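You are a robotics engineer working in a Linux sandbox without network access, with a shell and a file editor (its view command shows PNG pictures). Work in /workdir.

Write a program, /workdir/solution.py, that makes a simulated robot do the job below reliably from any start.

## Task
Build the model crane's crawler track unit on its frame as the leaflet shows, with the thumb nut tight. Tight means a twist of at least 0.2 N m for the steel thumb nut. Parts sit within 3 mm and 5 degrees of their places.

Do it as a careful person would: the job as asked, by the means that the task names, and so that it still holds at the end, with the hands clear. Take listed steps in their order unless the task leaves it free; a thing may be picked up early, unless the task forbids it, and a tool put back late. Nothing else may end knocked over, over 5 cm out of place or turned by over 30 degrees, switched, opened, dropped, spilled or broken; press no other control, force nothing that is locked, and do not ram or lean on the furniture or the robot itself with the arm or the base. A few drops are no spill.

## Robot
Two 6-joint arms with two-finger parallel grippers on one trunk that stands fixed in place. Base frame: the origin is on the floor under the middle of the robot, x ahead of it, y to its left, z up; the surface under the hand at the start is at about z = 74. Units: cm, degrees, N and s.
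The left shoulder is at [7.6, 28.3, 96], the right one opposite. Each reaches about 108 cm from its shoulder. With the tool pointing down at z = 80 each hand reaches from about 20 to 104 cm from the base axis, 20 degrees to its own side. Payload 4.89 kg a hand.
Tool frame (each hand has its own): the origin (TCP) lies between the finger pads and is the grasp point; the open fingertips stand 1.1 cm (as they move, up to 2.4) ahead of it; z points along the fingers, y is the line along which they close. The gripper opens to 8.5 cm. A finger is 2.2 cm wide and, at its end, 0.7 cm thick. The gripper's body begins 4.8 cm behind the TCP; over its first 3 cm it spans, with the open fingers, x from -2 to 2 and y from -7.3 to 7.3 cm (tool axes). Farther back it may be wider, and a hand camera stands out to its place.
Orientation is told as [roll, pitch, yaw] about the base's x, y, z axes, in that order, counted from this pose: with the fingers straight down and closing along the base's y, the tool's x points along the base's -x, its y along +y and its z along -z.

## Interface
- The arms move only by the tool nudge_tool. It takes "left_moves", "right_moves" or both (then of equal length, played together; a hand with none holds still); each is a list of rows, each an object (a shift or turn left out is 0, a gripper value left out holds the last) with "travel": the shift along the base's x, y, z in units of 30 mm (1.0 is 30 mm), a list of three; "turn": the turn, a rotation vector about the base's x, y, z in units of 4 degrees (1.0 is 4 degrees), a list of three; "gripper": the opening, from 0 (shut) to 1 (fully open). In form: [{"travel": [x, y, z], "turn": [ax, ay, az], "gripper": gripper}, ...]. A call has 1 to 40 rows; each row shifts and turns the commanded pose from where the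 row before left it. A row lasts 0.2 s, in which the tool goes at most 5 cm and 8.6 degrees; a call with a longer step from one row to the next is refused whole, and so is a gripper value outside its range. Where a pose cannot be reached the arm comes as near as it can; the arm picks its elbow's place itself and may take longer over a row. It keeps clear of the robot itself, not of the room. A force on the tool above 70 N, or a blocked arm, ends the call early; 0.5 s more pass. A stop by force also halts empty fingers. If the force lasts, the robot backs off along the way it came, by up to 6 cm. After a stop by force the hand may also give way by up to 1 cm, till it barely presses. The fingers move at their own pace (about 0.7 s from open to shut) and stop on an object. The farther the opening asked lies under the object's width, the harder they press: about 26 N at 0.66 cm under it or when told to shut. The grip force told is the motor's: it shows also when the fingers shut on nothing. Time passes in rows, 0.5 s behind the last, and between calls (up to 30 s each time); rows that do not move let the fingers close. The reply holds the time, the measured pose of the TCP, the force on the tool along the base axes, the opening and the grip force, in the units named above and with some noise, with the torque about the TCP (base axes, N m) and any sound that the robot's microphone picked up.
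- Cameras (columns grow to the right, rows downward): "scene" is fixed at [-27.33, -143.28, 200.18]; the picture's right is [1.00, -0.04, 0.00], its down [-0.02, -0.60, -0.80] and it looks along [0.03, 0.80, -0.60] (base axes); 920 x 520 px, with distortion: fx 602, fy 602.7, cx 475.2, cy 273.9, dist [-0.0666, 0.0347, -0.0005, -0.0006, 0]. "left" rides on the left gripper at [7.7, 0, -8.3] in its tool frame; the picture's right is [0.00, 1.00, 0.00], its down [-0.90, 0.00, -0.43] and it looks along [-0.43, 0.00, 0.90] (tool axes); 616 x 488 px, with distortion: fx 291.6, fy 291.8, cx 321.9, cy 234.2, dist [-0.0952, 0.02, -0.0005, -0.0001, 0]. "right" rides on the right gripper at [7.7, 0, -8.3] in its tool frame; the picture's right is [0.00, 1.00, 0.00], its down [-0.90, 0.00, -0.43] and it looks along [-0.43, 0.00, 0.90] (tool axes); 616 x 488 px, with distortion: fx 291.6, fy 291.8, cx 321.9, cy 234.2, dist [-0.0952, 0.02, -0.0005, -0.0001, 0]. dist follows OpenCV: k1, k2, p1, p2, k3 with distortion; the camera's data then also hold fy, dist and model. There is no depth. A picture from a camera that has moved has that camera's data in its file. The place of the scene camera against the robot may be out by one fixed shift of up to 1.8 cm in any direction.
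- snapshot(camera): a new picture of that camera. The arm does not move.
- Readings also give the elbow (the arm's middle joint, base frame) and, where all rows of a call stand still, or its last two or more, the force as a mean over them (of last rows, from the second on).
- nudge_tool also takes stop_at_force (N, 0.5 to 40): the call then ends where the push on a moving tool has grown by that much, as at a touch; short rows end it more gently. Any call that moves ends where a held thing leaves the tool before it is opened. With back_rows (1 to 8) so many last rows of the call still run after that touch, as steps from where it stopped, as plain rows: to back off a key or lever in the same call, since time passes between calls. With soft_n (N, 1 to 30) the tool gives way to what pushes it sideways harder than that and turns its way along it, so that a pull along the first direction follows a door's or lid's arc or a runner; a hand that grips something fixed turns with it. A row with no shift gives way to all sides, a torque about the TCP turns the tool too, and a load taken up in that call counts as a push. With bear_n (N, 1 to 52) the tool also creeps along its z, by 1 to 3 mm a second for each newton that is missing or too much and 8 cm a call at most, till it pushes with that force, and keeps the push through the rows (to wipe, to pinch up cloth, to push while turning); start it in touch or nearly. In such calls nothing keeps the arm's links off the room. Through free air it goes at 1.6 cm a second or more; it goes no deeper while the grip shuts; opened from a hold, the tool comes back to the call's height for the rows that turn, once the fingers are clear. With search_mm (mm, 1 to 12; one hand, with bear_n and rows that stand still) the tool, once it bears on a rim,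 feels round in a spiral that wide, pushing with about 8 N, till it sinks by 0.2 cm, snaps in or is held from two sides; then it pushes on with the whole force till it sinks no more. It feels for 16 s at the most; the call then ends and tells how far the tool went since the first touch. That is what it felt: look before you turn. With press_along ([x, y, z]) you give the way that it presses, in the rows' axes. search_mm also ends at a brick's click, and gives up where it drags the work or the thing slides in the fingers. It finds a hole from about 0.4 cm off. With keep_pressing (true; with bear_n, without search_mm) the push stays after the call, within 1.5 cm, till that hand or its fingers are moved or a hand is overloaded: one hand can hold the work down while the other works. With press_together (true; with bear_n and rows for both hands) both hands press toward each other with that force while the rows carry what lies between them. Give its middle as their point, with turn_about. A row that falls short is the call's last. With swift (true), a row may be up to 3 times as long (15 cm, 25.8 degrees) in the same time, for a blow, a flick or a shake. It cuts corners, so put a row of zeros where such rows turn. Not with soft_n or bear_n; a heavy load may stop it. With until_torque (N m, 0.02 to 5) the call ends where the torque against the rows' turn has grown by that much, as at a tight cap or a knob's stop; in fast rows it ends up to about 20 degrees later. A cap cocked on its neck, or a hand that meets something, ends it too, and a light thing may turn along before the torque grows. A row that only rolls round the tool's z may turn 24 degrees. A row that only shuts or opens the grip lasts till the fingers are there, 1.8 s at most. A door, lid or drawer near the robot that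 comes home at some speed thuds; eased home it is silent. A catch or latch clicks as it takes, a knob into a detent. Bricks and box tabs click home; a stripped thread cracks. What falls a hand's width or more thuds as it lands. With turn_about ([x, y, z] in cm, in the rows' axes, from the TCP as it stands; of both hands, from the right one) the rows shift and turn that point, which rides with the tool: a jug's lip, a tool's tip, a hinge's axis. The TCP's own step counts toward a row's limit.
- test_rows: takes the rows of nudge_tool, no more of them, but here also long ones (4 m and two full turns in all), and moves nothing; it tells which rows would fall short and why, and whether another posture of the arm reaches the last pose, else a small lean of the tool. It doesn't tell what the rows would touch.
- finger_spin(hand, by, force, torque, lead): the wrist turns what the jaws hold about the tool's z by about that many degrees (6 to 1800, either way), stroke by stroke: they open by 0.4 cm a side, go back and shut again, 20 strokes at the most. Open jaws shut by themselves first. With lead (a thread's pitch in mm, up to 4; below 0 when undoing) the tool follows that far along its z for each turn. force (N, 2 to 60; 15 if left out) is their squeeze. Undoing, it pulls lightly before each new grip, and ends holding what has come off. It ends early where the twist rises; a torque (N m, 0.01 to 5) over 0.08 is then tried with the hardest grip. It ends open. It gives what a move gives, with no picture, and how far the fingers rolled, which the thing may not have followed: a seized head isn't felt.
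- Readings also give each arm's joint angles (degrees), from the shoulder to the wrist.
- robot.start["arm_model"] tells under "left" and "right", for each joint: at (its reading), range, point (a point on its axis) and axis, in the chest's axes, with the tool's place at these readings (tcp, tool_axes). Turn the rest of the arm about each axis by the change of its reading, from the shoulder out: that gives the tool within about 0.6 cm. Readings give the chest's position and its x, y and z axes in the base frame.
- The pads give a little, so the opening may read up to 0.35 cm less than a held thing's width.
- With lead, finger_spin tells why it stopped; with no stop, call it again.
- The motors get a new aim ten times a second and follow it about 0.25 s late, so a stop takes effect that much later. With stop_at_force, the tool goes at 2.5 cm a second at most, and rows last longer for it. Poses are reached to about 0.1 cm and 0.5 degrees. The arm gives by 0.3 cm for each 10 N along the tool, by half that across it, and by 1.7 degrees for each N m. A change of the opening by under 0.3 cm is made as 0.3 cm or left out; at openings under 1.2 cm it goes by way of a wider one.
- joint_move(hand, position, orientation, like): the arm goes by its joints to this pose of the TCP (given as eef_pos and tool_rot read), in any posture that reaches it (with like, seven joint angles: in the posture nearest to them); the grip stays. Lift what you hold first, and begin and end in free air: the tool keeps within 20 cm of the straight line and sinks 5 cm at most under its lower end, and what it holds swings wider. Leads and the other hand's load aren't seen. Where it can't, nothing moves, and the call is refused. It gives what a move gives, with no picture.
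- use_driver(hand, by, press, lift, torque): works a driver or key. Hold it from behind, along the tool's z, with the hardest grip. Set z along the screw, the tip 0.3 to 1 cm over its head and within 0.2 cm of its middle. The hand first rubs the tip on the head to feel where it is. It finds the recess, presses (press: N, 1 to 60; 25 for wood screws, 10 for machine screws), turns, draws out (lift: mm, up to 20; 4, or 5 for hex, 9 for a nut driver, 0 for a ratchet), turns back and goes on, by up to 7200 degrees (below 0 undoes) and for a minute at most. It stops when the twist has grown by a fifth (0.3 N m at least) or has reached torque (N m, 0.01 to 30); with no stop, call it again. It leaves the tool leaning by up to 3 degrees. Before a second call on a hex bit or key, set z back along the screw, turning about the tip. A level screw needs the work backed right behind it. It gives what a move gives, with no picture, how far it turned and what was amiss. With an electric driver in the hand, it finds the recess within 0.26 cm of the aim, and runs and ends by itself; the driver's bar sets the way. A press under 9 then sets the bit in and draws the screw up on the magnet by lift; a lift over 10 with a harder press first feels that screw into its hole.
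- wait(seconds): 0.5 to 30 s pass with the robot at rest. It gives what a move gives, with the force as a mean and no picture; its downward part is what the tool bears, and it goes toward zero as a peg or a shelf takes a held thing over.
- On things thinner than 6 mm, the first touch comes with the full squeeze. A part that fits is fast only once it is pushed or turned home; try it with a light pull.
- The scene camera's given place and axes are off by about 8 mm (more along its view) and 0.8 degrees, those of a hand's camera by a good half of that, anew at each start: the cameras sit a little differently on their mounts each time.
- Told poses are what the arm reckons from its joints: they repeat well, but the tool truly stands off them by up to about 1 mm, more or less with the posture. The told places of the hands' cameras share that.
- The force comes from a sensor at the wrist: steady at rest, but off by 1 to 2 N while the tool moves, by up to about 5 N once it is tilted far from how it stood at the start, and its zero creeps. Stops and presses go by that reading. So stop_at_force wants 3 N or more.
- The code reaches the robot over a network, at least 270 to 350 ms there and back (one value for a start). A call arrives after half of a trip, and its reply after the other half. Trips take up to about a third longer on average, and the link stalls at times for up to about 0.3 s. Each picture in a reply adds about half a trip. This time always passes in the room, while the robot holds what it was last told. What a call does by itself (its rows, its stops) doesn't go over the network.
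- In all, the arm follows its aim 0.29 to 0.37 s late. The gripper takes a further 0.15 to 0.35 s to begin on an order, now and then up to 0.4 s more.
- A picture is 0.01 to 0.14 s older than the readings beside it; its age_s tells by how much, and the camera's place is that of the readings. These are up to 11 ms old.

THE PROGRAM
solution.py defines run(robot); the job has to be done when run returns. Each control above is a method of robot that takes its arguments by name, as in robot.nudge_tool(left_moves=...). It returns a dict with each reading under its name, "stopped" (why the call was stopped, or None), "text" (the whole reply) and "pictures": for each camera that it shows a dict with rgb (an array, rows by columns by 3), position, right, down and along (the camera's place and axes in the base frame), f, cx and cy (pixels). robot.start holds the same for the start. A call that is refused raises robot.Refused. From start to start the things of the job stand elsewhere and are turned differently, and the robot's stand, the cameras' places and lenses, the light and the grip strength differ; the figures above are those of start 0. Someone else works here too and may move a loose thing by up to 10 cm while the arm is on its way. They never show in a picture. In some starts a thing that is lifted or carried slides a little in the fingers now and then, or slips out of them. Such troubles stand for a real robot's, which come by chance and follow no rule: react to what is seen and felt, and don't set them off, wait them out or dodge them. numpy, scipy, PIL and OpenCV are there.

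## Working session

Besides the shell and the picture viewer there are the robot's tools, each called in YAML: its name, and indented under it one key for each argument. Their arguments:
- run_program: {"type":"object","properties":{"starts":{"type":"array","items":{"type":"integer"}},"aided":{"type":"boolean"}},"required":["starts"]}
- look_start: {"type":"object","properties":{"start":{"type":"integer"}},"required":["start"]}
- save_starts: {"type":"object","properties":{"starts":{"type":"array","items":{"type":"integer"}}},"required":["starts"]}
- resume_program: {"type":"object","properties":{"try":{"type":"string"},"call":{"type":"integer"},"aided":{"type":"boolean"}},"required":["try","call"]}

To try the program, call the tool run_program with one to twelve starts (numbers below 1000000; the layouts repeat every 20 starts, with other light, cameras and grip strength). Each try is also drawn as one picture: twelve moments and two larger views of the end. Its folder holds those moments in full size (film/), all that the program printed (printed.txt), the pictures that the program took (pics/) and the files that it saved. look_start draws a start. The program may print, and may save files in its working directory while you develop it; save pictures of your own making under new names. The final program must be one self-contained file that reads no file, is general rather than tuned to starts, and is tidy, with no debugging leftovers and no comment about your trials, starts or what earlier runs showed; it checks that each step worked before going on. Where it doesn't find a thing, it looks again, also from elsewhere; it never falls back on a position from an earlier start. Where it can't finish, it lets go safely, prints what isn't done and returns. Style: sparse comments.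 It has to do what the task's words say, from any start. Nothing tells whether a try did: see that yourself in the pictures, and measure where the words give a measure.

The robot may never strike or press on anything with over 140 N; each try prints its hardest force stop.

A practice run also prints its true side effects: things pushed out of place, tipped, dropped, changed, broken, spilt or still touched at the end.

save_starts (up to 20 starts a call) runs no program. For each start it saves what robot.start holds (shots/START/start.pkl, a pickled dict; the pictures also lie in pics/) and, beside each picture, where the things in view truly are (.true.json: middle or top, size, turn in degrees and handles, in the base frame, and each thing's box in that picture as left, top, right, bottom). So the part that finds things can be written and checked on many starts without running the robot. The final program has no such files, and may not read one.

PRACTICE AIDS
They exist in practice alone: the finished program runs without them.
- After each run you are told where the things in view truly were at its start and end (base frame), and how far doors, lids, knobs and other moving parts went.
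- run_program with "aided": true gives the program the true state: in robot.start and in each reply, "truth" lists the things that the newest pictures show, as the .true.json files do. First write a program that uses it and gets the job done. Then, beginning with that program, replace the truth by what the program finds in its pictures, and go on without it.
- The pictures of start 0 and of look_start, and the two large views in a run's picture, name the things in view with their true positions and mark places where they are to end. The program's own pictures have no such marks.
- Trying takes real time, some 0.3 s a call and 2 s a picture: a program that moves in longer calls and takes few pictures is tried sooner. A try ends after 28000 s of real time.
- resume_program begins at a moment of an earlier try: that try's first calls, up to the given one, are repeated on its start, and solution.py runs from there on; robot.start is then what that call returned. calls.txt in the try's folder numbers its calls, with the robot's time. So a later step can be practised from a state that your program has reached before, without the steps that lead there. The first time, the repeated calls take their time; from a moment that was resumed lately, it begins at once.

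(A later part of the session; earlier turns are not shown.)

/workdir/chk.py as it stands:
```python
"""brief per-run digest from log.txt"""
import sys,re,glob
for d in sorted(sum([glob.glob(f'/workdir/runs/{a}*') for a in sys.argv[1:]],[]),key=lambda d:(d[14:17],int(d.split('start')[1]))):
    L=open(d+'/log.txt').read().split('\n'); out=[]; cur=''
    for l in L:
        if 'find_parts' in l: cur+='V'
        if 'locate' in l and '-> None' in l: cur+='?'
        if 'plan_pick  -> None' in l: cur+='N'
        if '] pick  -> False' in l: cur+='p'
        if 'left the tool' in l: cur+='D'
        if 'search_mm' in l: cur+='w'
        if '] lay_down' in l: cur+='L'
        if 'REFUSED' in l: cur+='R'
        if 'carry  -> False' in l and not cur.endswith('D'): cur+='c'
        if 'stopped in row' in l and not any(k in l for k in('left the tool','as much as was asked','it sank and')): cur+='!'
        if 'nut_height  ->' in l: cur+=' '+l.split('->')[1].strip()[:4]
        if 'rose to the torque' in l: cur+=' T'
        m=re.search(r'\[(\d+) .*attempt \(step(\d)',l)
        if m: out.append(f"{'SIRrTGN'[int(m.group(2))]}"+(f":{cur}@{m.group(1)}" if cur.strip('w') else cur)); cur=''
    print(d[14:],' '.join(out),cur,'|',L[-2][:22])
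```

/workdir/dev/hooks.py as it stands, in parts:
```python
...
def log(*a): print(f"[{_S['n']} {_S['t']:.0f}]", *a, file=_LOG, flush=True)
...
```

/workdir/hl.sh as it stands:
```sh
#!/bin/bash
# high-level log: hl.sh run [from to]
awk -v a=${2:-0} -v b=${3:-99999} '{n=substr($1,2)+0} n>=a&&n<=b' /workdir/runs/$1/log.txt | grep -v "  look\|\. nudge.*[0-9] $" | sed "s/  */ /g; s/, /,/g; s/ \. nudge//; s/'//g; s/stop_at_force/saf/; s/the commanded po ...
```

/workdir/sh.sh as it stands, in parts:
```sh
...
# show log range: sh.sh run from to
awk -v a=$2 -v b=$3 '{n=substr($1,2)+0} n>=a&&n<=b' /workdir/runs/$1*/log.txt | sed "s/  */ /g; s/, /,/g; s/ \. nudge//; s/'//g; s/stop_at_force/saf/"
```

run_program:
  starts: [2,9,17,18]

```text
start 2: the program ran to its end; ended at 877 s after 303 calls; force stops 0; side effects: none; picture: runs/009_start2/film.png
truly, at the start (base frame, cm): drive sprocket middle [52.2, 36.0, 76.2], turned 68.0 degrees; idler wheel middle [74.5, -1.4, 75.8], turned 103.0 degrees; road wheel middle [46.6, 18.3, 75.6], turned 91.0 degrees; road wheel middle [47.3, 7.5, 75.6], turned -15.0 degrees; crawler track middle [68.0, 11.5, 76.2], turned -90.0 degrees; guard plate middle [62.0, -5.3, 76.4], turned 0.0 degrees; steel thumb nut middle [55.0, -11.7, 76.0], turned -90.0 degrees; teal club t-shirt middle [70.1, 53.1, 77.8], its own corners (two of the hem, then the upper outer ends) [[61.9, 54.4, 74.2], [71.1, 55.8, 74.1], [72.0, 43.1, 74.1], [64.5, 60.7, 74.1]], the middle of its top edge [79.1, 47.2, 74.1], 16% lying open; teal club t-shirt middle [70.4, -35.7, 77.5], its own corners (two of the hem, then the upper outer ends) [[73.0, -40.0, 74.1], [69.3, -36.0, 74.1], [72.9, -24.7, 74.1], [73.8, -32.7, 74.1]], the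 middle of its top edge [72.3, -33.3, 80.6], 16% lying open; track frame middle [57.5, 11.5, 77.5], turned -90.0 degrees; track kit board middle [61.0, 11.5, 75.0], turned -90.0 degrees
truly, at the end (base frame, cm): drive sprocket middle [57.6, 17.8, 76.8], turned 0.0 degrees; idler wheel middle [57.5, 5.2, 76.8], turned 85.0 degrees; road wheel middle [57.0, 9.4, 76.8], turned 179.0 degrees; road wheel middle [57.0, 13.6, 76.8], turned -75.0 degrees; crawler track middle [57.5, 11.6, 76.8], turned -91.0 degrees; guard plate middle [58.0, 11.5, 78.2], turned -91.0 degrees; steel thumb nut middle [58.6, 11.5, 79.3], turned -100.0 degrees; folded club t-shirt middle [39.0, -56.3, 77.1], turned -89.0 degrees; folded club t-shirt middle [39.8, -55.8, 75.0], turned -91.0 degrees; teal club t-shirt middle [70.1, 53.1, 77.8], its own corners (two of the hem, then the upper outer ends) [[61.9, 54.4, 74.2], [71.1, 55.8, 74.1], [72.0, 43.1, 74.1], [64.5, 60.7, 74.1]], the middle of its top edge [79.1, 47.2, 74.1], 16% lying open; teal club t-shirt middle [70.4, -35.7, 77.5], its own corners (two of the hem, then the upper outer ends) [[73.0, -40.0, 74.1], [69.3, -36.0, 74.1], [72.9, -24.7, 74.1], [73.8, -32.7, 74.1]], the middle of its top edge [72.3, -33.3, 80.6], 16% lying open
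truly, parts that move: brown carton back bottom flap turns from 90 (shut) to 0 (open) degrees: 0 at the start, 0 to 0 on the way, 0 at the end
The track unit is built and the thumb nut is tight.

start 9: the program ran to its end; ended at 978 s after 304 calls; force stops 0; side effects: none; picture: runs/009_start9/film.png
truly, at the start (base frame, cm): drive sprocket middle [61.0, 20.2, 76.2], turned -95.0 degrees; idler wheel middle [69.8, -1.0, 76.2], turned 32.0 degrees; road wheel middle [55.8, 3.9, 76.2], turned -147.0 degrees; road wheel middle [61.6, 31.5, 76.2], turned 13.0 degrees; crawler track middle [74.0, 21.0, 76.2], turned -89.0 degrees; guard plate middle [67.0, -10.3, 76.4], turned 0.0 degrees; steel thumb nut middle [52.1, -3.4, 75.3], turned 90.0 degrees; track frame middle [62.5, 6.5, 77.5], turned -90.0 degrees; track kit board middle [66.0, 6.5, 75.0], turned -90.0 degrees; teal club t-shirt middle [75.1, 48.1, 77.8], its own corners (two of the hem, then the upper outer ends) [[66.9, 49.4, 74.2], [76.1, 50.8, 74.1], [77.0, 38.1, 74.1], [69.5, 55.7, 74.1]], the middle of its top edge [84.1, 42.2, 74.1], 16% lying open; teal club t-shirt middle [75.4, -40.7, 77.5], its own corners (two of the hem, then the upper outer ends) [[78.0, -45.0, 74.1], [74.3, -41.0, 74.1], [77.9, -29.7, 74.1], [78.8, -37.7, 74.1]], the middle of its top edge [77.3, -38.3, 80.6], 16% lying open; track leaflet middle [92.1, -1.7, 87.3], turned -90.0 degrees
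truly, at the end (base frame, cm): drive sprocket middle [62.5, 12.9, 76.8], turned -90.0 degrees; idler wheel middle [62.5, 0.3, 76.8], turned 40.0 degrees; road wheel middle [62.0, 4.5, 76.8], turned 154.0 degrees; road wheel middle [62.0, 8.6, 76.8], turned -61.0 degrees; crawler track middle [62.5, 6.5, 76.8], turned -91.0 degrees; guard plate middle [63.0, 6.6, 78.2], turned -91.0 degrees; steel thumb nut middle [63.6, 6.5, 79.3], turned -133.0 degrees; folded club t-shirt middle [44.0, -61.3, 77.1], turned -89.0 degrees; folded club t-shirt middle [44.8, -60.8, 75.0], turned -91.0 degrees; teal club t-shirt middle [75.1, 48.1, 77.8], its own corners (two of the hem, then the upper outer ends) [[66.9, 49.4, 74.2], [76.1, 50.8, 74.1], [77.0, 38.1, 74.1], [69.5, 55.7, 74.1]], the middle of its top edge [84.1, 42.2, 74.1], 16% lying open; teal club t-shirt middle [75.4, -40.7, 77.5], its own corners (two of the hem, then the upper outer ends) [[78.0, -45.0, 74.1], [74.3, -41.0, 74.1], [77.9, -29.7, 74.1], [78.8, -37.7, 74.1]], the middle of its top edge [77.3, -38.3, 80.6], 16% lying open
The track unit is built and the thumb nut is tight.

start 17: the program ran to its end; ended at 852 s after 283 calls; force stops 0; side effects: none; picture: runs/009_start17/film.png
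truly, at the start (base frame, cm): drive sprocket middle [62.4, 0.2, 75.8], turned 81.0 degrees; idler wheel middle [76.3, 10.0, 76.2], turned -54.0 degrees; road wheel middle [63.6, 14.1, 76.2], turned -112.0 degrees; road wheel middle [83.9, 13.8, 76.2], turned -151.0 degrees; crawler track middle [83.0, -8.5, 76.2], turned -90.0 degrees; guard plate middle [77.0, -25.3, 76.4], turned 0.0 degrees; steel thumb nut middle [61.9, -22.0, 74.7], turned -60.0 degrees; teal club t-shirt middle [85.1, 33.2, 77.8], its own corners (two of the hem, then the upper outer ends) [[76.9, 34.5, 74.2], [86.1, 35.9, 74.1], [87.0, 23.2, 74.1], [79.5, 40.7, 74.1]], the middle of its top edge [94.1, 27.2, 74.1], 16% lying open; track frame middle [72.5, -8.5, 77.5], turned -90.0 degrees; track kit board middle [76.0, -8.5, 75.0], turned -90.0 degrees; teal club t-shirt middle [85.4, -55.6, 77.5], its own corners (two of the hem, then the upper outer ends) [[88.1, -59.9, 74.1], [84.3, -56.0, 74.1], [87.9, -44.6, 74.1], [88.8, -52.7, 74.1]], the middle of its top edge [87.3, -53.3, 80.6], 16% lying open
truly, at the end (base frame, cm): drive sprocket middle [72.6, -2.2, 76.8], turned 179.0 degrees; idler wheel middle [72.5, -14.8, 76.8], turned -51.0 degrees; road wheel middle [72.0, -10.6, 76.8], turned -81.0 degrees; road wheel middle [72.1, -6.4, 76.8], turned 150.0 degrees; crawler track middle [72.6, -8.4, 76.8], turned -91.0 degrees; guard plate middle [73.0, -8.5, 78.2], turned -90.0 degrees; steel thumb nut middle [73.6, -8.5, 79.3], turned -61.0 degrees; folded club t-shirt middle [54.0, -76.3, 77.1], turned -89.0 degrees; folded club t-shirt middle [54.9, -75.8, 75.0], turned -91.0 degrees
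The track unit is built and the thumb nut is tight.

start 18: the program ran to its end; ended at 3108 s after 444 calls; force stops 0; side effects: none; picture: runs/009_start18/film.png
truly, at the start (base frame, cm): drive sprocket middle [56.6, 18.6, 76.2], turned 158.0 degrees; idler wheel middle [67.9, 18.2, 76.2], turned -153.0 degrees; road wheel middle [47.4, 14.7, 75.7], turned -79.0 degrees; road wheel middle [49.1, 24.8, 76.2], turned 160.0 degrees; crawler track middle [69.9, -1.6, 76.2], turned -91.0 degrees; guard plate middle [62.0, -15.3, 76.4], turned 0.0 degrees; steel thumb nut middle [47.5, -3.3, 75.2], turned 100.0 degrees; teal club t-shirt middle [70.1, 43.1, 77.8], its own corners (two of the hem, then the upper outer ends) [[61.9, 44.4, 74.2], [71.1, 45.8, 74.1], [72.0, 33.1, 74.1], [64.5, 50.7, 74.1]], the middle of its top edge [79.1, 37.2, 74.1], 16% lying open; track frame middle [57.5, 1.5, 77.5], turned -90.0 degrees; track kit board middle [61.0, 1.5, 75.0], turned -90.0 degrees; track leaflet middle [85.6, -4.4, 87.3], turned -93.0 degrees; teal club t-shirt middle [70.4, -45.7, 77.5], its own corners (two of the hem, then the upper outer ends) [[73.0, -50.0, 74.1], [69.3, -46.0, 74.1], [72.9, -34.7, 74.1], [73.8, -42.7, 74.1]], the middle of its top edge [72.3, -43.3, 80.6], 16% lying open
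truly, at the end (base frame, cm): drive sprocket middle [57.6, 7.7, 76.8], turned 90.0 degrees; idler wheel middle [57.5, -4.8, 76.8], turned -170.0 degrees; road wheel middle [57.1, 3.5, 76.8], turned -155.0 degrees; road wheel middle [57.0, -0.6, 76.8], turned 80.0 degrees; crawler track middle [57.5, 1.3, 76.8], turned -90.0 degrees; guard plate middle [58.0, 1.4, 78.2], turned -91.0 degrees; steel thumb nut middle [58.6, 1.4, 79.3], turned -80.0 degrees; folded club t-shirt middle [39.0, -66.3, 77.1], turned -89.0 degrees; folded club t-shirt middle [39.8, -65.8, 75.0], turned -91.0 degrees; teal club t-shirt middle [70.1, 43.1, 77.8], its own corners (two of the hem, then the upper outer ends) [[61.9, 44.4, 74.2], [71.1, 45.8, 74.1], [72.0, 33.1, 74.1], [64.5, 50.7, 74.1]], the middle of its top edge [79.1, 37.2, 74.1], 16% lying open; teal club t-shirt middle [70.4, -45.7, 77.5], its own corners (two of the hem, then the upper outer ends) [[73.0, -50.0, 74.1], [69.3, -46.0, 74.1], [72.9, -34.7, 74.1], [73.8, -42.7, 74.1]], the middle of its top edge [72.3, -43.3, 80.6], 16% lying open
Stopped: repeated attempts failed.
Not done: tighten the thumb nut.
```

```bash
cd /workdir && python3 chk.py 009; ls runs/009_start2 | grep -v "^v0"
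```

```text
009_start2 S:V@74 I:L@90 I R r:DL@146 r:??V@204 T Gw Nw  0.49 0.39 0.25 0.06 T 0.03 T 0.02 | [303 877] cpu 91.04217
009_start9 S:V@74 I R r T:D@154 T:?V@205 Gw N:L@251 Nw  0.53 0.44 0.23 0.09 T -0.0 T 0.02 | [304 978] cpu 88.37111
009_start17 S:V@75 I R r T:p@149 T:?V@198 G Nw  0.49 0.30 0.16 0.10 T -0.0 0.00 T 0.01 T 0.03 | [283 852] cpu 50.66746
009_start18 S:V@75 I R r T G N:L@201 Nw  0.53 0.40 0.26 0.09 0.11 0.03 0.06 0.04 -0.0 0.03 0.09 0.05 0.08 0.04 0.01 0.03 0.07 0.01 0.09 0.07 0.07 0.06 0.08 0.05 0.04 0.02 0.00 0.06 0.06 0.05 0.06 0.04 T 0.03 0.00 T 0.07 0.07 T 0.06 0.04 0.03 0.11 0.05 0.05 0.07 0.04 0.10 0.05 0.12 0.12 0.14 0.09 0.06 0.07 0.06 0.07 0.13 0.07 | [444 3108] cpu 54.9764
calls.txt
film
film.png
log.txt
pics
printed.txt
solution.py
```

```bash
cd /workdir
grep "finge" runs/009_start18/log.txt | sed "s/{.*}//; s/  */ /g" | sed -n '1,9p;31,39p' | cut -c1-260; for s in 2 9 17; do grep "finge" runs/009_start$s/log.txt | sed "s/{.*}//; s/  */ /g" | tail -n +5 | cut -c1-200; done; for s in 2 9 17 18; do grep -o "w [2-5]\.[0-9]* [1-9][0-9]\.[0-9]" runs/009_start$s/log.txt | tail -1; done
```

```text
[228 554] . finge r [58.59, 1.46, 81.91] [-0.3, 0.4, -59.7] F [-0.5, 0.1, 1.2] M [-0.02, -0.07, -0.02] w 3.84 0.0 ['fingers rolled: 520.0', 'strokes: 4']
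[231 592] . finge r [58.55, 1.45, 81.84] [0.4, 0.0, -60.1] F [0.0, 0.0, 0.8] M [-0.01, 0.02, -0.01] w 3.88 0.1 ['fingers rolled: 520.0', 'strokes: 4']
[234 631] . finge r [58.56, 1.46, 81.54] [0.0, 0.1, -59.6] F [-0.5, 0.5, 0.8] M [-0.06, -0.07, -0.01] w 3.88 0.0 ['fingers rolled: 520.0', 'strokes: 4']
[238 671] . finge r [58.57, 1.42, 81.45] [0.4, -0.3, -60.0] F [-0.3, -0.5, 0.3] M [0.08, -0.04, -0.02] w 3.84 0.1 ['fingers rolled: 520.0', 'strokes: 4']
[241 713] . finge r [58.57, 1.43, 81.33] [-0.2, 0.1, -59.6] F [-0.4, 0.1, 0.4] M [0.0, -0.05, -0.02] w 3.91 0.1 ['fingers rolled: 520.0', 'strokes: 4']
[244 776] . finge r [58.58, 1.47, 81.39] [-0.3, 0.5, -60.3] F [-0.6, -0.2, 0.7] M [0.04, -0.05, -0.02] w 3.91 0.0 ['fingers rolled: 520.0', 'strokes: 7']
[248 830] . finge r [58.58, 1.46, 81.36] [-0.2, -0.2, -59.7] F [-0.6, 0.5, 0.1] M [-0.06, -0.07, -0.01] w 3.91 0.1 ['fingers rolled: 520.0', 'strokes: 6']
[252 870] . finge r [58.56, 1.48, 81.48] [-0.2, 0.1, -57.6] F [-0.2, 0.4, 0.9] M [-0.04, -0.02, -0.02] w 3.91 0.1 ['fingers rolled: 304.0', 'strokes: 4', 'stopped: it turns too hard, or the strokes slip, at about 0.29 N m']
[256 935] . finge r [58.58, 1.42, 81.46] [0.4, 0.1, -60.2] F [0.1, 0.2, 0.1] M [-0.02, 0.02, -0.02] w 3.91 0.0 ['fingers rolled: 520.0', 'strokes: 8']
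[347 2001] . finge r [58.61, 1.39, 81.39] [-0.3, -0.2, -60.6] F [-0.6, -0.1, 0.5] M [0.05, -0.05, -0.02] w 3.94 0.0 ['fingers rolled: 520.0', 'strokes: 8']
[350 2066] . finge r [58.52, 1.51, 81.29] [-0.3, 0.2, -60.1] F [-0.8, 0.0, 0.8] M [0.01, -0.08, -0.03] w 3.94 0.0 ['fingers rolled: 520.0', 'strokes: 8']
[354 2106] . finge r [58.58, 1.45, 81.42] [-0.2, 0.0, -17.8] F [-1.2, 0.0, 0.9] M [0.03, -0.12, -0.03] w 3.91 0.0 ['fingers rolled: 273.0', 'strokes: 4', 'stopped: the twist at the wrist rose to the torque asked for']
[357 2142] . finge r [58.59, 1.44, 81.37] [-0.1, 0.2, -17.8] F [-1.0, 0.4, 0.4] M [-0.03, -0.11, -0.02] w 3.91 0.0 ['fingers rolled: 272.0', 'strokes: 4', 'stopped: it turns too hard, or the strokes slip, at about 0.34 N m']
[360 2177] . finge r [58.54, 1.42, 81.5] [-0.2, 0.0, -17.9] F [-0.5, 0.3, 0.8] M [-0.03, -0.04, -0.03] w 3.91 0.1 ['fingers rolled: 272.0', 'strokes: 4', 'stopped: the twist at the wrist rose to the torque asked for']
[364 2215] . finge r [58.53, 1.44, 81.42] [-0.2, -0.1, -18.3] F [-0.3, 0.3, 0.3] M [-0.02, -0.01, -0.03] w 3.91 0.1 ['fingers rolled: 273.0', 'strokes: 4', 'stopped: it turns too hard, or the strokes slip, at about 0.34 N m']
[368 2252] . finge r [58.59, 1.42, 81.4] [0.0, 0.1, -5.6] F [-0.8, 0.2, 0.9] M [-0.01, -0.07, -0.01] w 3.94 0.1 ['fingers rolled: 285.0', 'strokes: 4', 'stopped: the twist at the wrist rose to the torque asked for']
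[371 2288] . finge r [58.55, 1.44, 81.34] [-0.1, 0.0, -17.9] F [-0.7, 0.8, 1.2] M [-0.1, -0.06, -0.03] w 3.91 0.1 ['fingers rolled: 273.0', 'strokes: 4', 'stopped: it turns too hard, or the strokes slip, at about 0.32 N m']
[374 2346] . finge r [58.57, 1.44, 81.48] [0.1, -0.1, 11.4] F [-0.4, -0.1, 1.7] M [0.03, -0.02, -0.02] w 3.91 0.1 ['fingers rolled: 423.0', 'strokes: 7', 'stopped: it turns too hard, or the strokes slip, at about 0.31 N m']
[292 843] . finge l [58.7, 11.54, 81.56] [-0.3, 0.1, -29.6] F [-0.6, 0.2, 0.7] M [-0.04, -0.08, 0.01] w 3.85 0.2 ['fingers rolled: 103.0', 'strokes: 3', 'stopped: the twist at the wrist rose to the to
[295 861] . finge l [58.62, 11.56, 81.58] [-0.2, 0.1, 1.1] F [0.9, -0.6, -0.3] M [0.07, 0.15, 0.0] w 3.85 0.1 ['fingers rolled: 19.0', 'strokes: 2', 'stopped: the twist at the wrist rose to the torque
[293 899] . finge l [63.65, 6.56, 81.52] [0.2, 0.3, 20.9] F [0.1, -0.7, 0.2] M [0.1, 0.0, -0.01] w 3.93 0.1 ['fingers rolled: 267.0', 'strokes: 5', 'stopped: the twist at the wrist rose to the torque 
[296 959] . finge l [63.59, 6.53, 81.45] [-0.2, -0.1, 48.0] F [-0.5, -1.0, 0.7] M [0.14, -0.08, 0.0] w 3.93 0.1 ['fingers rolled: 480.0', 'strokes: 7', 'stopped: the twist at the wrist rose to the tor
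[264 744] . finge r [73.7, -8.4, 81.57] [-0.2, 0.1, 44.4] F [-0.2, -1.0, 0.1] M [0.11, -0.03, 0.0] w 3.82 0.1 ['fingers rolled: 131.0', 'strokes: 4', 'stopped: the twist at the wrist rose to the torqu
[267 792] . finge r [73.58, -8.42, 81.48] [-0.1, -0.1, -75.4] F [-1.0, -0.3, 0.2] M [0.02, -0.14, 0.0] w 3.94 0.0 ['fingers rolled: 520.0', 'strokes: 5']
[271 815] . finge r [73.65, -8.49, 81.52] [0.1, -0.3, 39.8] F [-0.1, -0.5, 0.2] M [0.06, -0.02, 0.0] w 3.82 0.1 ['fingers rolled: 37.0', 'strokes: 2', 'stopped: the twist at the wrist rose to the torq
[275 835] . finge r [73.64, -8.48, 81.44] [-0.1, 0.1, 38.7] F [-0.3, -0.6, 0.2] M [0.07, -0.03, 0.01] w 3.98 0.0 ['fingers rolled: 28.0', 'strokes: 2', 'stopped: the twist at the wrist rose to the tor
w 2.52 38.0
w 2.52 21.6
w 2.61 29.6
w 2.52 21.7
```

View /workdir/runs/009_start18/film.png

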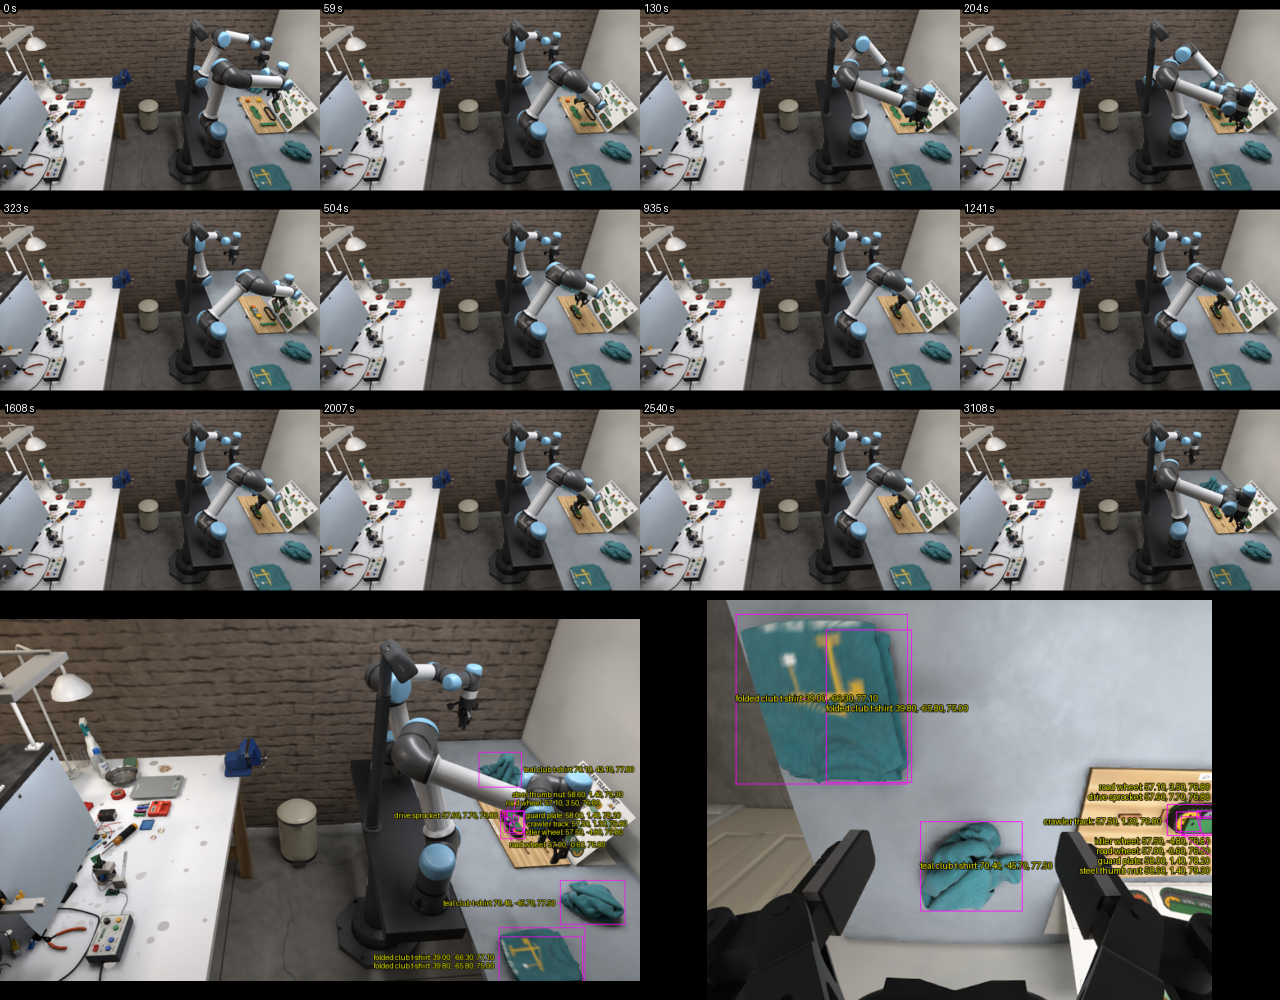

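```bash
cd /workdir && grep -n "finger_spin" runs/009_start18/calls.txt | head -6 | cut -c1-120; grep -n "finger_spin" runs/009_start2/calls.txt | head -6 | cut -c1-120; cat > solution.py <<'EOF'
import numpy as np
def run(robot):
    s=robot.start
    side='left' if s['left_eef_pos'][2]<90 else 'right'
    S={"travel":[0,0,0]}
    def go(rows,**k):
        r=robot.nudge_tool(**{side+'_moves':rows},**k); return r
    def show(r): return f"{r[side+'_tool_rot'][2]:.0f}:{r[side+'_wrist_torque'][2]:.2f}"+('*' if r['stopped'] else '')+(' '+r['text'].split('\n')[-1] if 'sound' in r['text'] else '')
    for rep in range(4):
        r=go([{"turn":[0,0,5]}]*5+[S]*2)
        r=go([{"gripper":0},S,S]); out=[show(r),str(r[side+'_grasp_force'])]
        r=go([{"turn":[0,0,-0.75]}]*30+[S]*2,until_torque=0.1); out.append(show(r))
        if r['stopped']:
            for k in range(14):
                r=go([{"turn":[0,0,-0.375]}]*2+[S]*2); out.append(show(r))
            out.append(str(r[side+'_wrist_force']))
        r=go([{"gripper":0.45},S,S]); out.append(show(r))
        print(' '.join(out))
EOF
```

```text
228:228 553.8 s finger_spin
231:231 592.3 s finger_spin
234:234 630.9 s finger_spin
238:238 671.1 s finger_spin
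241:241 713.0 s finger_spin
244:244 775.6 s finger_spin
278:278 700.9 s finger_spin
281:281 739.8 s finger_spin
285:285 780.1 s finger_spin
288:288 818.1 s finger_spin
292:292 842.9 s finger_spin
295:295 860.7 s finger_spin
```

resume_program:
  try: "009_start18"
  call: 238

```text
start 18: the program ran to its end; ended at 782 s after 58 calls; force stops 0; side effects: none; picture: runs/010_start18/film.png
truly, at the start (base frame, cm): drive sprocket middle [56.6, 18.6, 76.2], turned 158.0 degrees; idler wheel middle [67.9, 18.2, 76.2], turned -153.0 degrees; road wheel middle [47.4, 14.7, 75.7], turned -79.0 degrees; road wheel middle [49.1, 24.8, 76.2], turned 160.0 degrees; crawler track middle [69.9, -1.6, 76.2], turned -91.0 degrees; guard plate middle [62.0, -15.3, 76.4], turned 0.0 degrees; steel thumb nut middle [47.5, -3.3, 75.2], turned 100.0 degrees; teal club t-shirt middle [70.1, 43.1, 77.8], its own corners (two of the hem, then the upper outer ends) [[61.9, 44.4, 74.2], [71.1, 45.8, 74.1], [72.0, 33.1, 74.1], [64.5, 50.7, 74.1]], the middle of its top edge [79.1, 37.2, 74.1], 16% lying open; track frame middle [57.5, 1.5, 77.5], turned -90.0 degrees; track kit board middle [61.0, 1.5, 75.0], turned -90.0 degrees; track leaflet middle [85.6, -4.4, 87.3], turned -93.0 degrees; teal club t-shirt middle [70.4, -45.7, 77.5], its own corners (two of the hem, then the upper outer ends) [[73.0, -50.0, 74.1], [69.3, -46.0, 74.1], [72.9, -34.7, 74.1], [73.8, -42.7, 74.1]], the middle of its top edge [72.3, -43.3, 80.6], 16% lying open
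truly, at the end (base frame, cm): drive sprocket middle [57.5, 7.7, 76.8], turned 89.0 degrees; idler wheel middle [57.4, -4.8, 76.8], turned -171.0 degrees; road wheel middle [57.0, 3.6, 76.8], turned -155.0 degrees; road wheel middle [57.0, -0.6, 76.8], turned 80.0 degrees; crawler track middle [57.5, 1.3, 76.8], turned -91.0 degrees; guard plate middle [58.0, 1.5, 78.2], turned -91.0 degrees; steel thumb nut middle [58.6, 1.4, 79.3], turned -61.0 degrees; track frame middle [57.5, 1.5, 77.5], turned -91.0 degrees; track kit board middle [61.0, 1.5, 75.0], turned -90.0 degrees; track leaflet middle [85.6, -4.4, 87.3], turned -93.0 degrees; teal club t-shirt middle [70.1, 43.1, 77.8], its own corners (two of the hem, then the upper outer ends) [[61.9, 44.4, 74.2], [71.1, 45.8, 74.1], [72.0, 33.1, 74.1], [64.5, 50.7, 74.1]], the middle of its top edge [79.1, 37.2, 74.1], 16% lying open
40:0.00 22.0 -50:0.00 -50:-0.02
50:-0.01 21.7 48:-0.11* 46:0.04 43:0.05 40:0.04 37:0.02 34:0.01 31:0.07 28:0.11 25:0.08 22:0.11 19:0.15 16:0.18 13:0.14 10:0.13 7:0.12 [-0.5, 0.2, 0.6] 7:-0.01
106:0.02 22.0 106:-0.03* 104:0.16 101:0.15 98:0.13 95:0.10 92:0.11 88:0.08 86:0.04 82:-0.01 80:0.08 77:0.13 74:0.19 71:0.22 67:0.14 65:0.11 [0.0, -0.2, 0.4] 64:-0.03
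164:-0.03 21.9 164:-0.07* 162:0.19 159:0.15 155:0.14 152:0.11 150:0.11 146:0.05 144:0.04 140:0.00 137:0.08 134:0.15 132:0.22 129:0.16 126:0.15 122:0.12 [0.1, -0.7, 1.4] 122:-0.03
```

```bash
cd /workdir && cat > solution.py <<'EOF'
import numpy as np
def run(robot):
    s=robot.start
    side='left' if s['left_eef_pos'][2]<90 else 'right'
    S={"travel":[0,0,0]}
    def go(rows,**k):
        r=robot.nudge_tool(**{side+'_moves':rows},**k); return r
    def nut():
        T={t['name']:t for t in robot.snapshot(camera=side)['truth']}
        return T['steel thumb nut'],T['guard plate']
    def show(r):
        n,g=nut()
        return f"{r[side+'_tool_rot'][2]:.0f}/{n['yaw']-g['yaw']-90:.0f}:{r[side+'_wrist_torque'][2]:.2f}"+('*' if r['stopped'] else '')
    print(nut()[0])
    r=go([{"turn":[0,0,5]}]*5+[S]*2)
    r=go([{"gripper":0},S,S]); out=[show(r),str(r[side+'_grasp_force'])]
    r=go([{"turn":[0,0,-2]}]*6+[S]*2); out.append(show(r))
    for k in range(26):
        r=go([{"turn":[0,0,-0.5]}]*2); out.append(show(r))
    r=go([{"gripper":0.45},S,S]); out.append(show(r))
    print(' '.join(out))
    for tq in (0.25,0.3,0.35,0.35,0.45,0.6):
        r=robot.finger_spin(hand=side,by=90,lead=1.0,torque=tq,force=60)
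        print(tq,show(r),r['fingers rolled'],r['stopped'])
EOF
```

```text
(no output)
```

resume_program:
  try: "009_start2"
  call: 288
  aided: true

```text
start 2: the program ran to its end; ended at 997 s after 72 calls; force stops 0; side effects: none; picture: runs/011_start2/film.png
truly, at the start (base frame, cm): drive sprocket middle [52.2, 36.0, 76.2], turned 68.0 degrees; idler wheel middle [74.5, -1.4, 75.8], turned 103.0 degrees; road wheel middle [46.6, 18.3, 75.6], turned 91.0 degrees; road wheel middle [47.3, 7.5, 75.6], turned -15.0 degrees; crawler track middle [68.0, 11.5, 76.2], turned -90.0 degrees; guard plate middle [62.0, -5.3, 76.4], turned 0.0 degrees; steel thumb nut middle [55.0, -11.7, 76.0], turned -90.0 degrees; teal club t-shirt middle [70.1, 53.1, 77.8], its own corners (two of the hem, then the upper outer ends) [[61.9, 54.4, 74.2], [71.1, 55.8, 74.1], [72.0, 43.1, 74.1], [64.5, 60.7, 74.1]], the middle of its top edge [79.1, 47.2, 74.1], 16% lying open; teal club t-shirt middle [70.4, -35.7, 77.5], its own corners (two of the hem, then the upper outer ends) [[73.0, -40.0, 74.1], [69.3, -36.0, 74.1], [72.9, -24.7, 74.1], [73.8, -32.7, 74.1]], the middle of its top edge [72.3, -33.3, 80.6], 16% lying open; track frame middle [57.5, 11.5, 77.5], turned -90.0 degrees; track kit board middle [61.0, 11.5, 75.0], turned -90.0 degrees
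truly, at the end (base frame, cm): drive sprocket middle [57.6, 17.8, 76.8], turned 0.0 degrees; idler wheel middle [57.5, 5.2, 76.8], turned 85.0 degrees; road wheel middle [57.0, 9.4, 76.8], turned 179.0 degrees; road wheel middle [57.0, 13.6, 76.8], turned -75.0 degrees; crawler track middle [57.5, 11.6, 76.8], turned -91.0 degrees; guard plate middle [58.0, 11.5, 78.2], turned -91.0 degrees; steel thumb nut middle [58.6, 11.5, 79.3], turned -103.0 degrees; track frame middle [57.5, 11.5, 77.5], turned -91.0 degrees; track kit board middle [61.0, 11.5, 75.0], turned -90.0 degrees; track leaflet middle [87.4, 11.4, 87.3], turned -90.0 degrees; folded club t-shirt middle [39.0, -56.3, 77.1], turned -89.0 degrees; folded club t-shirt middle [39.8, -55.8, 75.0], turned -91.0 degrees; teal club t-shirt middle [70.4, -35.7, 77.5], its own corners (two of the hem, then the upper outer ends) [[73.0, -40.0, 74.1], [69.3, -36.0, 74.1], [72.9, -24.7, 74.1], [73.8, -32.7, 74.1]], the middle of its top edge [72.3, -33.3, 80.6], 16% lying open; teal club t-shirt middle [70.1, 53.1, 77.8], its own corners (two of the hem, then the upper outer ends) [[61.9, 54.4, 74.2], [71.1, 55.8, 74.1], [72.0, 43.1, 74.1], [64.5, 60.7, 74.1]], the middle of its top edge [79.1, 47.2, 74.1], 16% lying open
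truly, parts that move: brown carton back bottom flap turns from 90 (shut) to 0 (open) degrees: 0 at the start, 0 to 0 on the way, 0 at the end
{'name': 'steel thumb nut', 'centre': [58.6, 11.5, 79.3], 'size': [2.6, 2.6, 1.4], 'yaw': 6.0, 'tilt': 0, 'foot_top_z': [78.6, 80.0]}
-31/6:0.01 37.8 -78/-41:-0.02 -82/-45:0.03 -86/-49:0.02 -90/-53:0.03 -94/-57:0.03 -98/-60:0.04 -102/-64:0.05 -106/-68:0.07 -110/-72:0.08 -114/-76:0.13 -118/-76:0.06 -122/-78:0.15 -126/-81:0.18 -130/-84:0.22 -134/-87:0.18 -138/-90:0.28 -142/-93:0.26 -146/-96:0.36 -150/-97:0.35 -154/-98:0.32 -158/-98:0.26 -162/-98:0.21 -166/-98:0.15 -170/-98:0.06 -174/-98:0.21 -178/-99:0.38 178/-99:0.37 178/-99:0.00
0.25 -122/-99:0.02* 0.0 the twist at the wrist rose to the torque asked for
0.3 -126/-99:0.01* 0.0 the twist at the wrist rose to the torque asked for
0.35 -148/-100:0.01* 20.0 the twist at the wrist rose to the torque asked for
0.35 -90/-100:0.01* 0.0 the twist at the wrist rose to the torque asked for
0.45 -119/-101:0.02 90.0 None
0.6 -149/-102:0.00 90.0 None
```

```bash
cd /workdir && cat > solution.py <<'EOF'
import numpy as np
def run(robot):
    s=robot.start
    side='left' if s['left_eef_pos'][2]<90 else 'right'
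    S={"travel":[0,0,0]}
    def go(rows,**k):
        r=robot.nudge_tool(**{side+'_moves':rows},**k); return r
    def nut():
        T={t['name']:t for t in robot.snapshot(camera=side)['truth']}
        return T['steel thumb nut'],T['guard plate']
    def show(r):
        n,g=nut()
        return f"t{r['t']:.0f} {r[side+'_tool_rot'][2]:.0f}/{n['yaw']-g['yaw']-90:.0f}"
    print(show(s))
    for tq in (0.2,0.25,0.25,0.25,0.3,0.3,0.3,0.35,0.35,0.25):
        r=robot.finger_spin(hand=side,by=260,lead=1.0,torque=tq,force=60)
        print(tq,show(r),r['fingers rolled'],r['strokes'],r['stopped'],r[side+'_eef_pos'])
        d=(np.array([58.58,1.45,81.45])-r[side+'_eef_pos'])/3
        go([{"travel":d.tolist()},S,S])
EOF
```

```text
(no output)
```

resume_program:
  try: "009_start18"
  call: 238
  aided: true

```text
start 18: the program ran to its end; ended at 990 s after 31 calls; force stops 0; side effects: none; picture: runs/012_start18/film.png
truly, at the start (base frame, cm): drive sprocket middle [56.6, 18.6, 76.2], turned 158.0 degrees; idler wheel middle [67.9, 18.2, 76.2], turned -153.0 degrees; road wheel middle [47.4, 14.7, 75.7], turned -79.0 degrees; road wheel middle [49.1, 24.8, 76.2], turned 160.0 degrees; crawler track middle [69.9, -1.6, 76.2], turned -91.0 degrees; guard plate middle [62.0, -15.3, 76.4], turned 0.0 degrees; steel thumb nut middle [47.5, -3.3, 75.2], turned 100.0 degrees; teal club t-shirt middle [70.1, 43.1, 77.8], its own corners (two of the hem, then the upper outer ends) [[61.9, 44.4, 74.2], [71.1, 45.8, 74.1], [72.0, 33.1, 74.1], [64.5, 50.7, 74.1]], the middle of its top edge [79.1, 37.2, 74.1], 16% lying open; track frame middle [57.5, 1.5, 77.5], turned -90.0 degrees; track kit board middle [61.0, 1.5, 75.0], turned -90.0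 degrees; track leaflet middle [85.6, -4.4, 87.3], turned -93.0 degrees; teal club t-shirt middle [70.4, -45.7, 77.5], its own corners (two of the hem, then the upper outer ends) [[73.0, -50.0, 74.1], [69.3, -46.0, 74.1], [72.9, -34.7, 74.1], [73.8, -42.7, 74.1]], the middle of its top edge [72.3, -43.3, 80.6], 16% lying open
truly, at the end (base frame, cm): drive sprocket middle [57.6, 7.8, 76.8], turned 90.0 degrees; idler wheel middle [57.5, -4.8, 76.8], turned -171.0 degrees; road wheel middle [57.0, 3.6, 76.8], turned -155.0 degrees; road wheel middle [57.0, -0.6, 76.8], turned 79.0 degrees; crawler track middle [57.5, 1.4, 76.8], turned -91.0 degrees; guard plate middle [58.0, 1.5, 78.2], turned -91.0 degrees; steel thumb nut middle [58.6, 1.5, 79.3], turned -63.0 degrees; track frame middle [57.5, 1.5, 77.5], turned -91.0 degrees; track kit board middle [61.0, 1.5, 75.0], turned -90.0 degrees; track leaflet middle [85.6, -4.4, 87.3], turned -93.0 degrees; teal club t-shirt middle [70.1, 43.1, 77.8], its own corners (two of the hem, then the upper outer ends) [[61.9, 44.4, 74.2], [71.1, 45.8, 74.1], [72.0, 33.1, 74.1], [64.5, 50.7, 74.1]], the middle of its top edge [79.1, 37.2, 74.1], 16% lying open
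t671 -60/45
0.2 t698 18/-54 82.0 3 the twist at the wrist rose to the torque asked for [58.56, 1.44, 81.45]
0.25 t731 16/-55 180.0 4 the twist at the wrist rose to the torque asked for [58.56, 1.44, 81.42]
0.25 t764 15/-56 178.0 4 the twist at the wrist rose to the torque asked for [58.52, 1.42, 81.44]
0.25 t798 14/-57 180.0 4 the twist at the wrist rose to the torque asked for [58.67, 1.46, 81.43]
0.3 t823 -66/-58 260.0 3 None [58.53, 1.47, 81.43]
0.3 t858 34/-59 260.0 3 None [58.54, 1.5, 81.38]
0.3 t882 -46/-60 260.0 3 None [58.54, 1.45, 81.45]
0.35 t908 -125/-60 260.0 2 None [58.56, 1.49, 81.4]
0.35 t942 -25/-61 260.0 3 None [58.56, 1.5, 81.39]
0.25 t988 -116/-62 260.0 5 None [58.57, 1.52, 81.38]
```

```bash
cd /workdir && cat > solution.py <<'EOF'
import numpy as np
def run(robot):
    s=robot.start
    side='left' if s['left_eef_pos'][2]<90 else 'right'
    S={"travel":[0,0,0]}
    R=[s]
    def go(rows,**k):
        R[0]=robot.nudge_tool(**{side+'_moves':rows},**k); return R[0]
    def nut():
        T={t['name']:t for t in robot.snapshot(camera=side)['truth']}
        return T['steel thumb nut']['yaw']-T['guard plate']['yaw']-90
    def show():
        r=R[0]
        return f"{nut():.0f}({r[side+'_wrist_torque'][2]:.2f}{'*' if r['stopped'] else ''})"
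    def home(yaw,z=81.45):
        r=R[0]; d=(np.array([58.58,1.45,z])-r[side+'_eef_pos'])/3
        go([{"travel":(d/12).tolist(),"turn":[0,0,(yaw-r[side+'_tool_rot'][2])/4/30]}]*12+[{"turn":[0,0,(yaw-r[side+'_tool_rot'][2])/4/30]}]*18+[S,S])
    def roll(deg,per,**k):
        n=int(np.ceil(abs(deg)/per)); return go([{"turn":[0,0,-deg/4/n]}]*n,**k)
    shut=lambda: go([{"gripper":0},S]); opn=lambda: go([{"gripper":0.45},S])
    def reset():
        home(-30); shut()
        for _ in range(3):
            y=nut()
            if abs(y+20)<5: break
            roll(y+20,20)
        opn(); return show()
    for name,per,z in (('fast',23,81.45),('mid',8,81.45),('slow',2.5,81.45),('fasthigh',23,81.9),('fastlow',23,81.2)):
        out=[name,reset()]
        for k in range(3):
            home(50,z); shut(); roll(95,per); out.append(show()); opn()
        print(*out)
    for F in (20,35):
        out=['press',F,reset()]
        for k in range(2):
            home(50,83); go([{"gripper":1.3/8.5},S,S]); home(50,82.55)
            go([S]*8,bear_n=F); out.append(R[0][side+'_wrist_force'][2]); roll(60,3,bear_n=F); out.append(show()); out.append(R[0][side+'_gripper_width'])
            home(-10,83); opn()
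        print(*out)
EOF
```

```text
(no output)
```

resume_program:
  try: "009_start18"
  call: 238
  aided: true

```text
start 18: the program ran to its end; ended at 1141 s after 167 calls; force stops 0; side effects: none; picture: runs/013_start18/film.png
truly, at the start (base frame, cm): drive sprocket middle [56.6, 18.6, 76.2], turned 158.0 degrees; idler wheel middle [67.9, 18.2, 76.2], turned -153.0 degrees; road wheel middle [47.4, 14.7, 75.7], turned -79.0 degrees; road wheel middle [49.1, 24.8, 76.2], turned 160.0 degrees; crawler track middle [69.9, -1.6, 76.2], turned -91.0 degrees; guard plate middle [62.0, -15.3, 76.4], turned 0.0 degrees; steel thumb nut middle [47.5, -3.3, 75.2], turned 100.0 degrees; teal club t-shirt middle [70.1, 43.1, 77.8], its own corners (two of the hem, then the upper outer ends) [[61.9, 44.4, 74.2], [71.1, 45.8, 74.1], [72.0, 33.1, 74.1], [64.5, 50.7, 74.1]], the middle of its top edge [79.1, 37.2, 74.1], 16% lying open; track frame middle [57.5, 1.5, 77.5], turned -90.0 degrees; track kit board middle [61.0, 1.5, 75.0], turned -90.0 degrees; track leaflet middle [85.6, -4.4, 87.3], turned -93.0 degrees; teal club t-shirt middle [70.4, -45.7, 77.5], its own corners (two of the hem, then the upper outer ends) [[73.0, -50.0, 74.1], [69.3, -46.0, 74.1], [72.9, -34.7, 74.1], [73.8, -42.7, 74.1]], the middle of its top edge [72.3, -43.3, 80.6], 16% lying open
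truly, at the end (base frame, cm): drive sprocket middle [57.4, 7.9, 76.8], turned 90.0 degrees; idler wheel middle [57.4, -4.7, 76.8], turned -170.0 degrees; road wheel middle [56.9, 3.7, 76.8], turned -155.0 degrees; road wheel middle [56.9, -0.6, 76.8], turned 80.0 degrees; crawler track middle [57.4, 1.5, 76.8], turned -90.0 degrees; guard plate middle [57.9, 1.6, 78.2], turned -90.0 degrees; steel thumb nut middle [58.5, 1.6, 79.3], turned -50.0 degrees; track frame middle [57.4, 1.6, 77.5], turned -90.0 degrees; track kit board middle [61.0, 1.5, 75.0], turned -90.0 degrees; track leaflet middle [85.6, -4.4, 87.3], turned -93.0 degrees; teal club t-shirt middle [70.1, 43.1, 77.8], its own corners (two of the hem, then the upper outer ends) [[61.9, 44.4, 74.2], [71.1, 45.8, 74.1], [72.0, 33.1, 74.1], [64.5, 50.7, 74.1]], the middle of its top edge [79.1, 37.2, 74.1], 16% lying open
fast -20(0.00) -54(0.23) -54(0.24) -55(0.25)
mid -20(-0.01) -53(0.22) -54(0.23) -55(0.23)
slow -20(-0.02) -53(0.18) -55(0.25) -56(0.20)
fasthigh -20(-0.02) -54(0.23) -55(0.24) -55(0.24)
fastlow -20(-0.01) -54(0.24) -56(0.27) -56(0.26)
press 20 -20(-0.02) 20.3 -44(0.17) 1.36 19.5 -46(0.17) 1.33
press 35 -20(0.00) 34.5 -49(0.32) 1.39 36.4 -50(0.47) 2.55
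```

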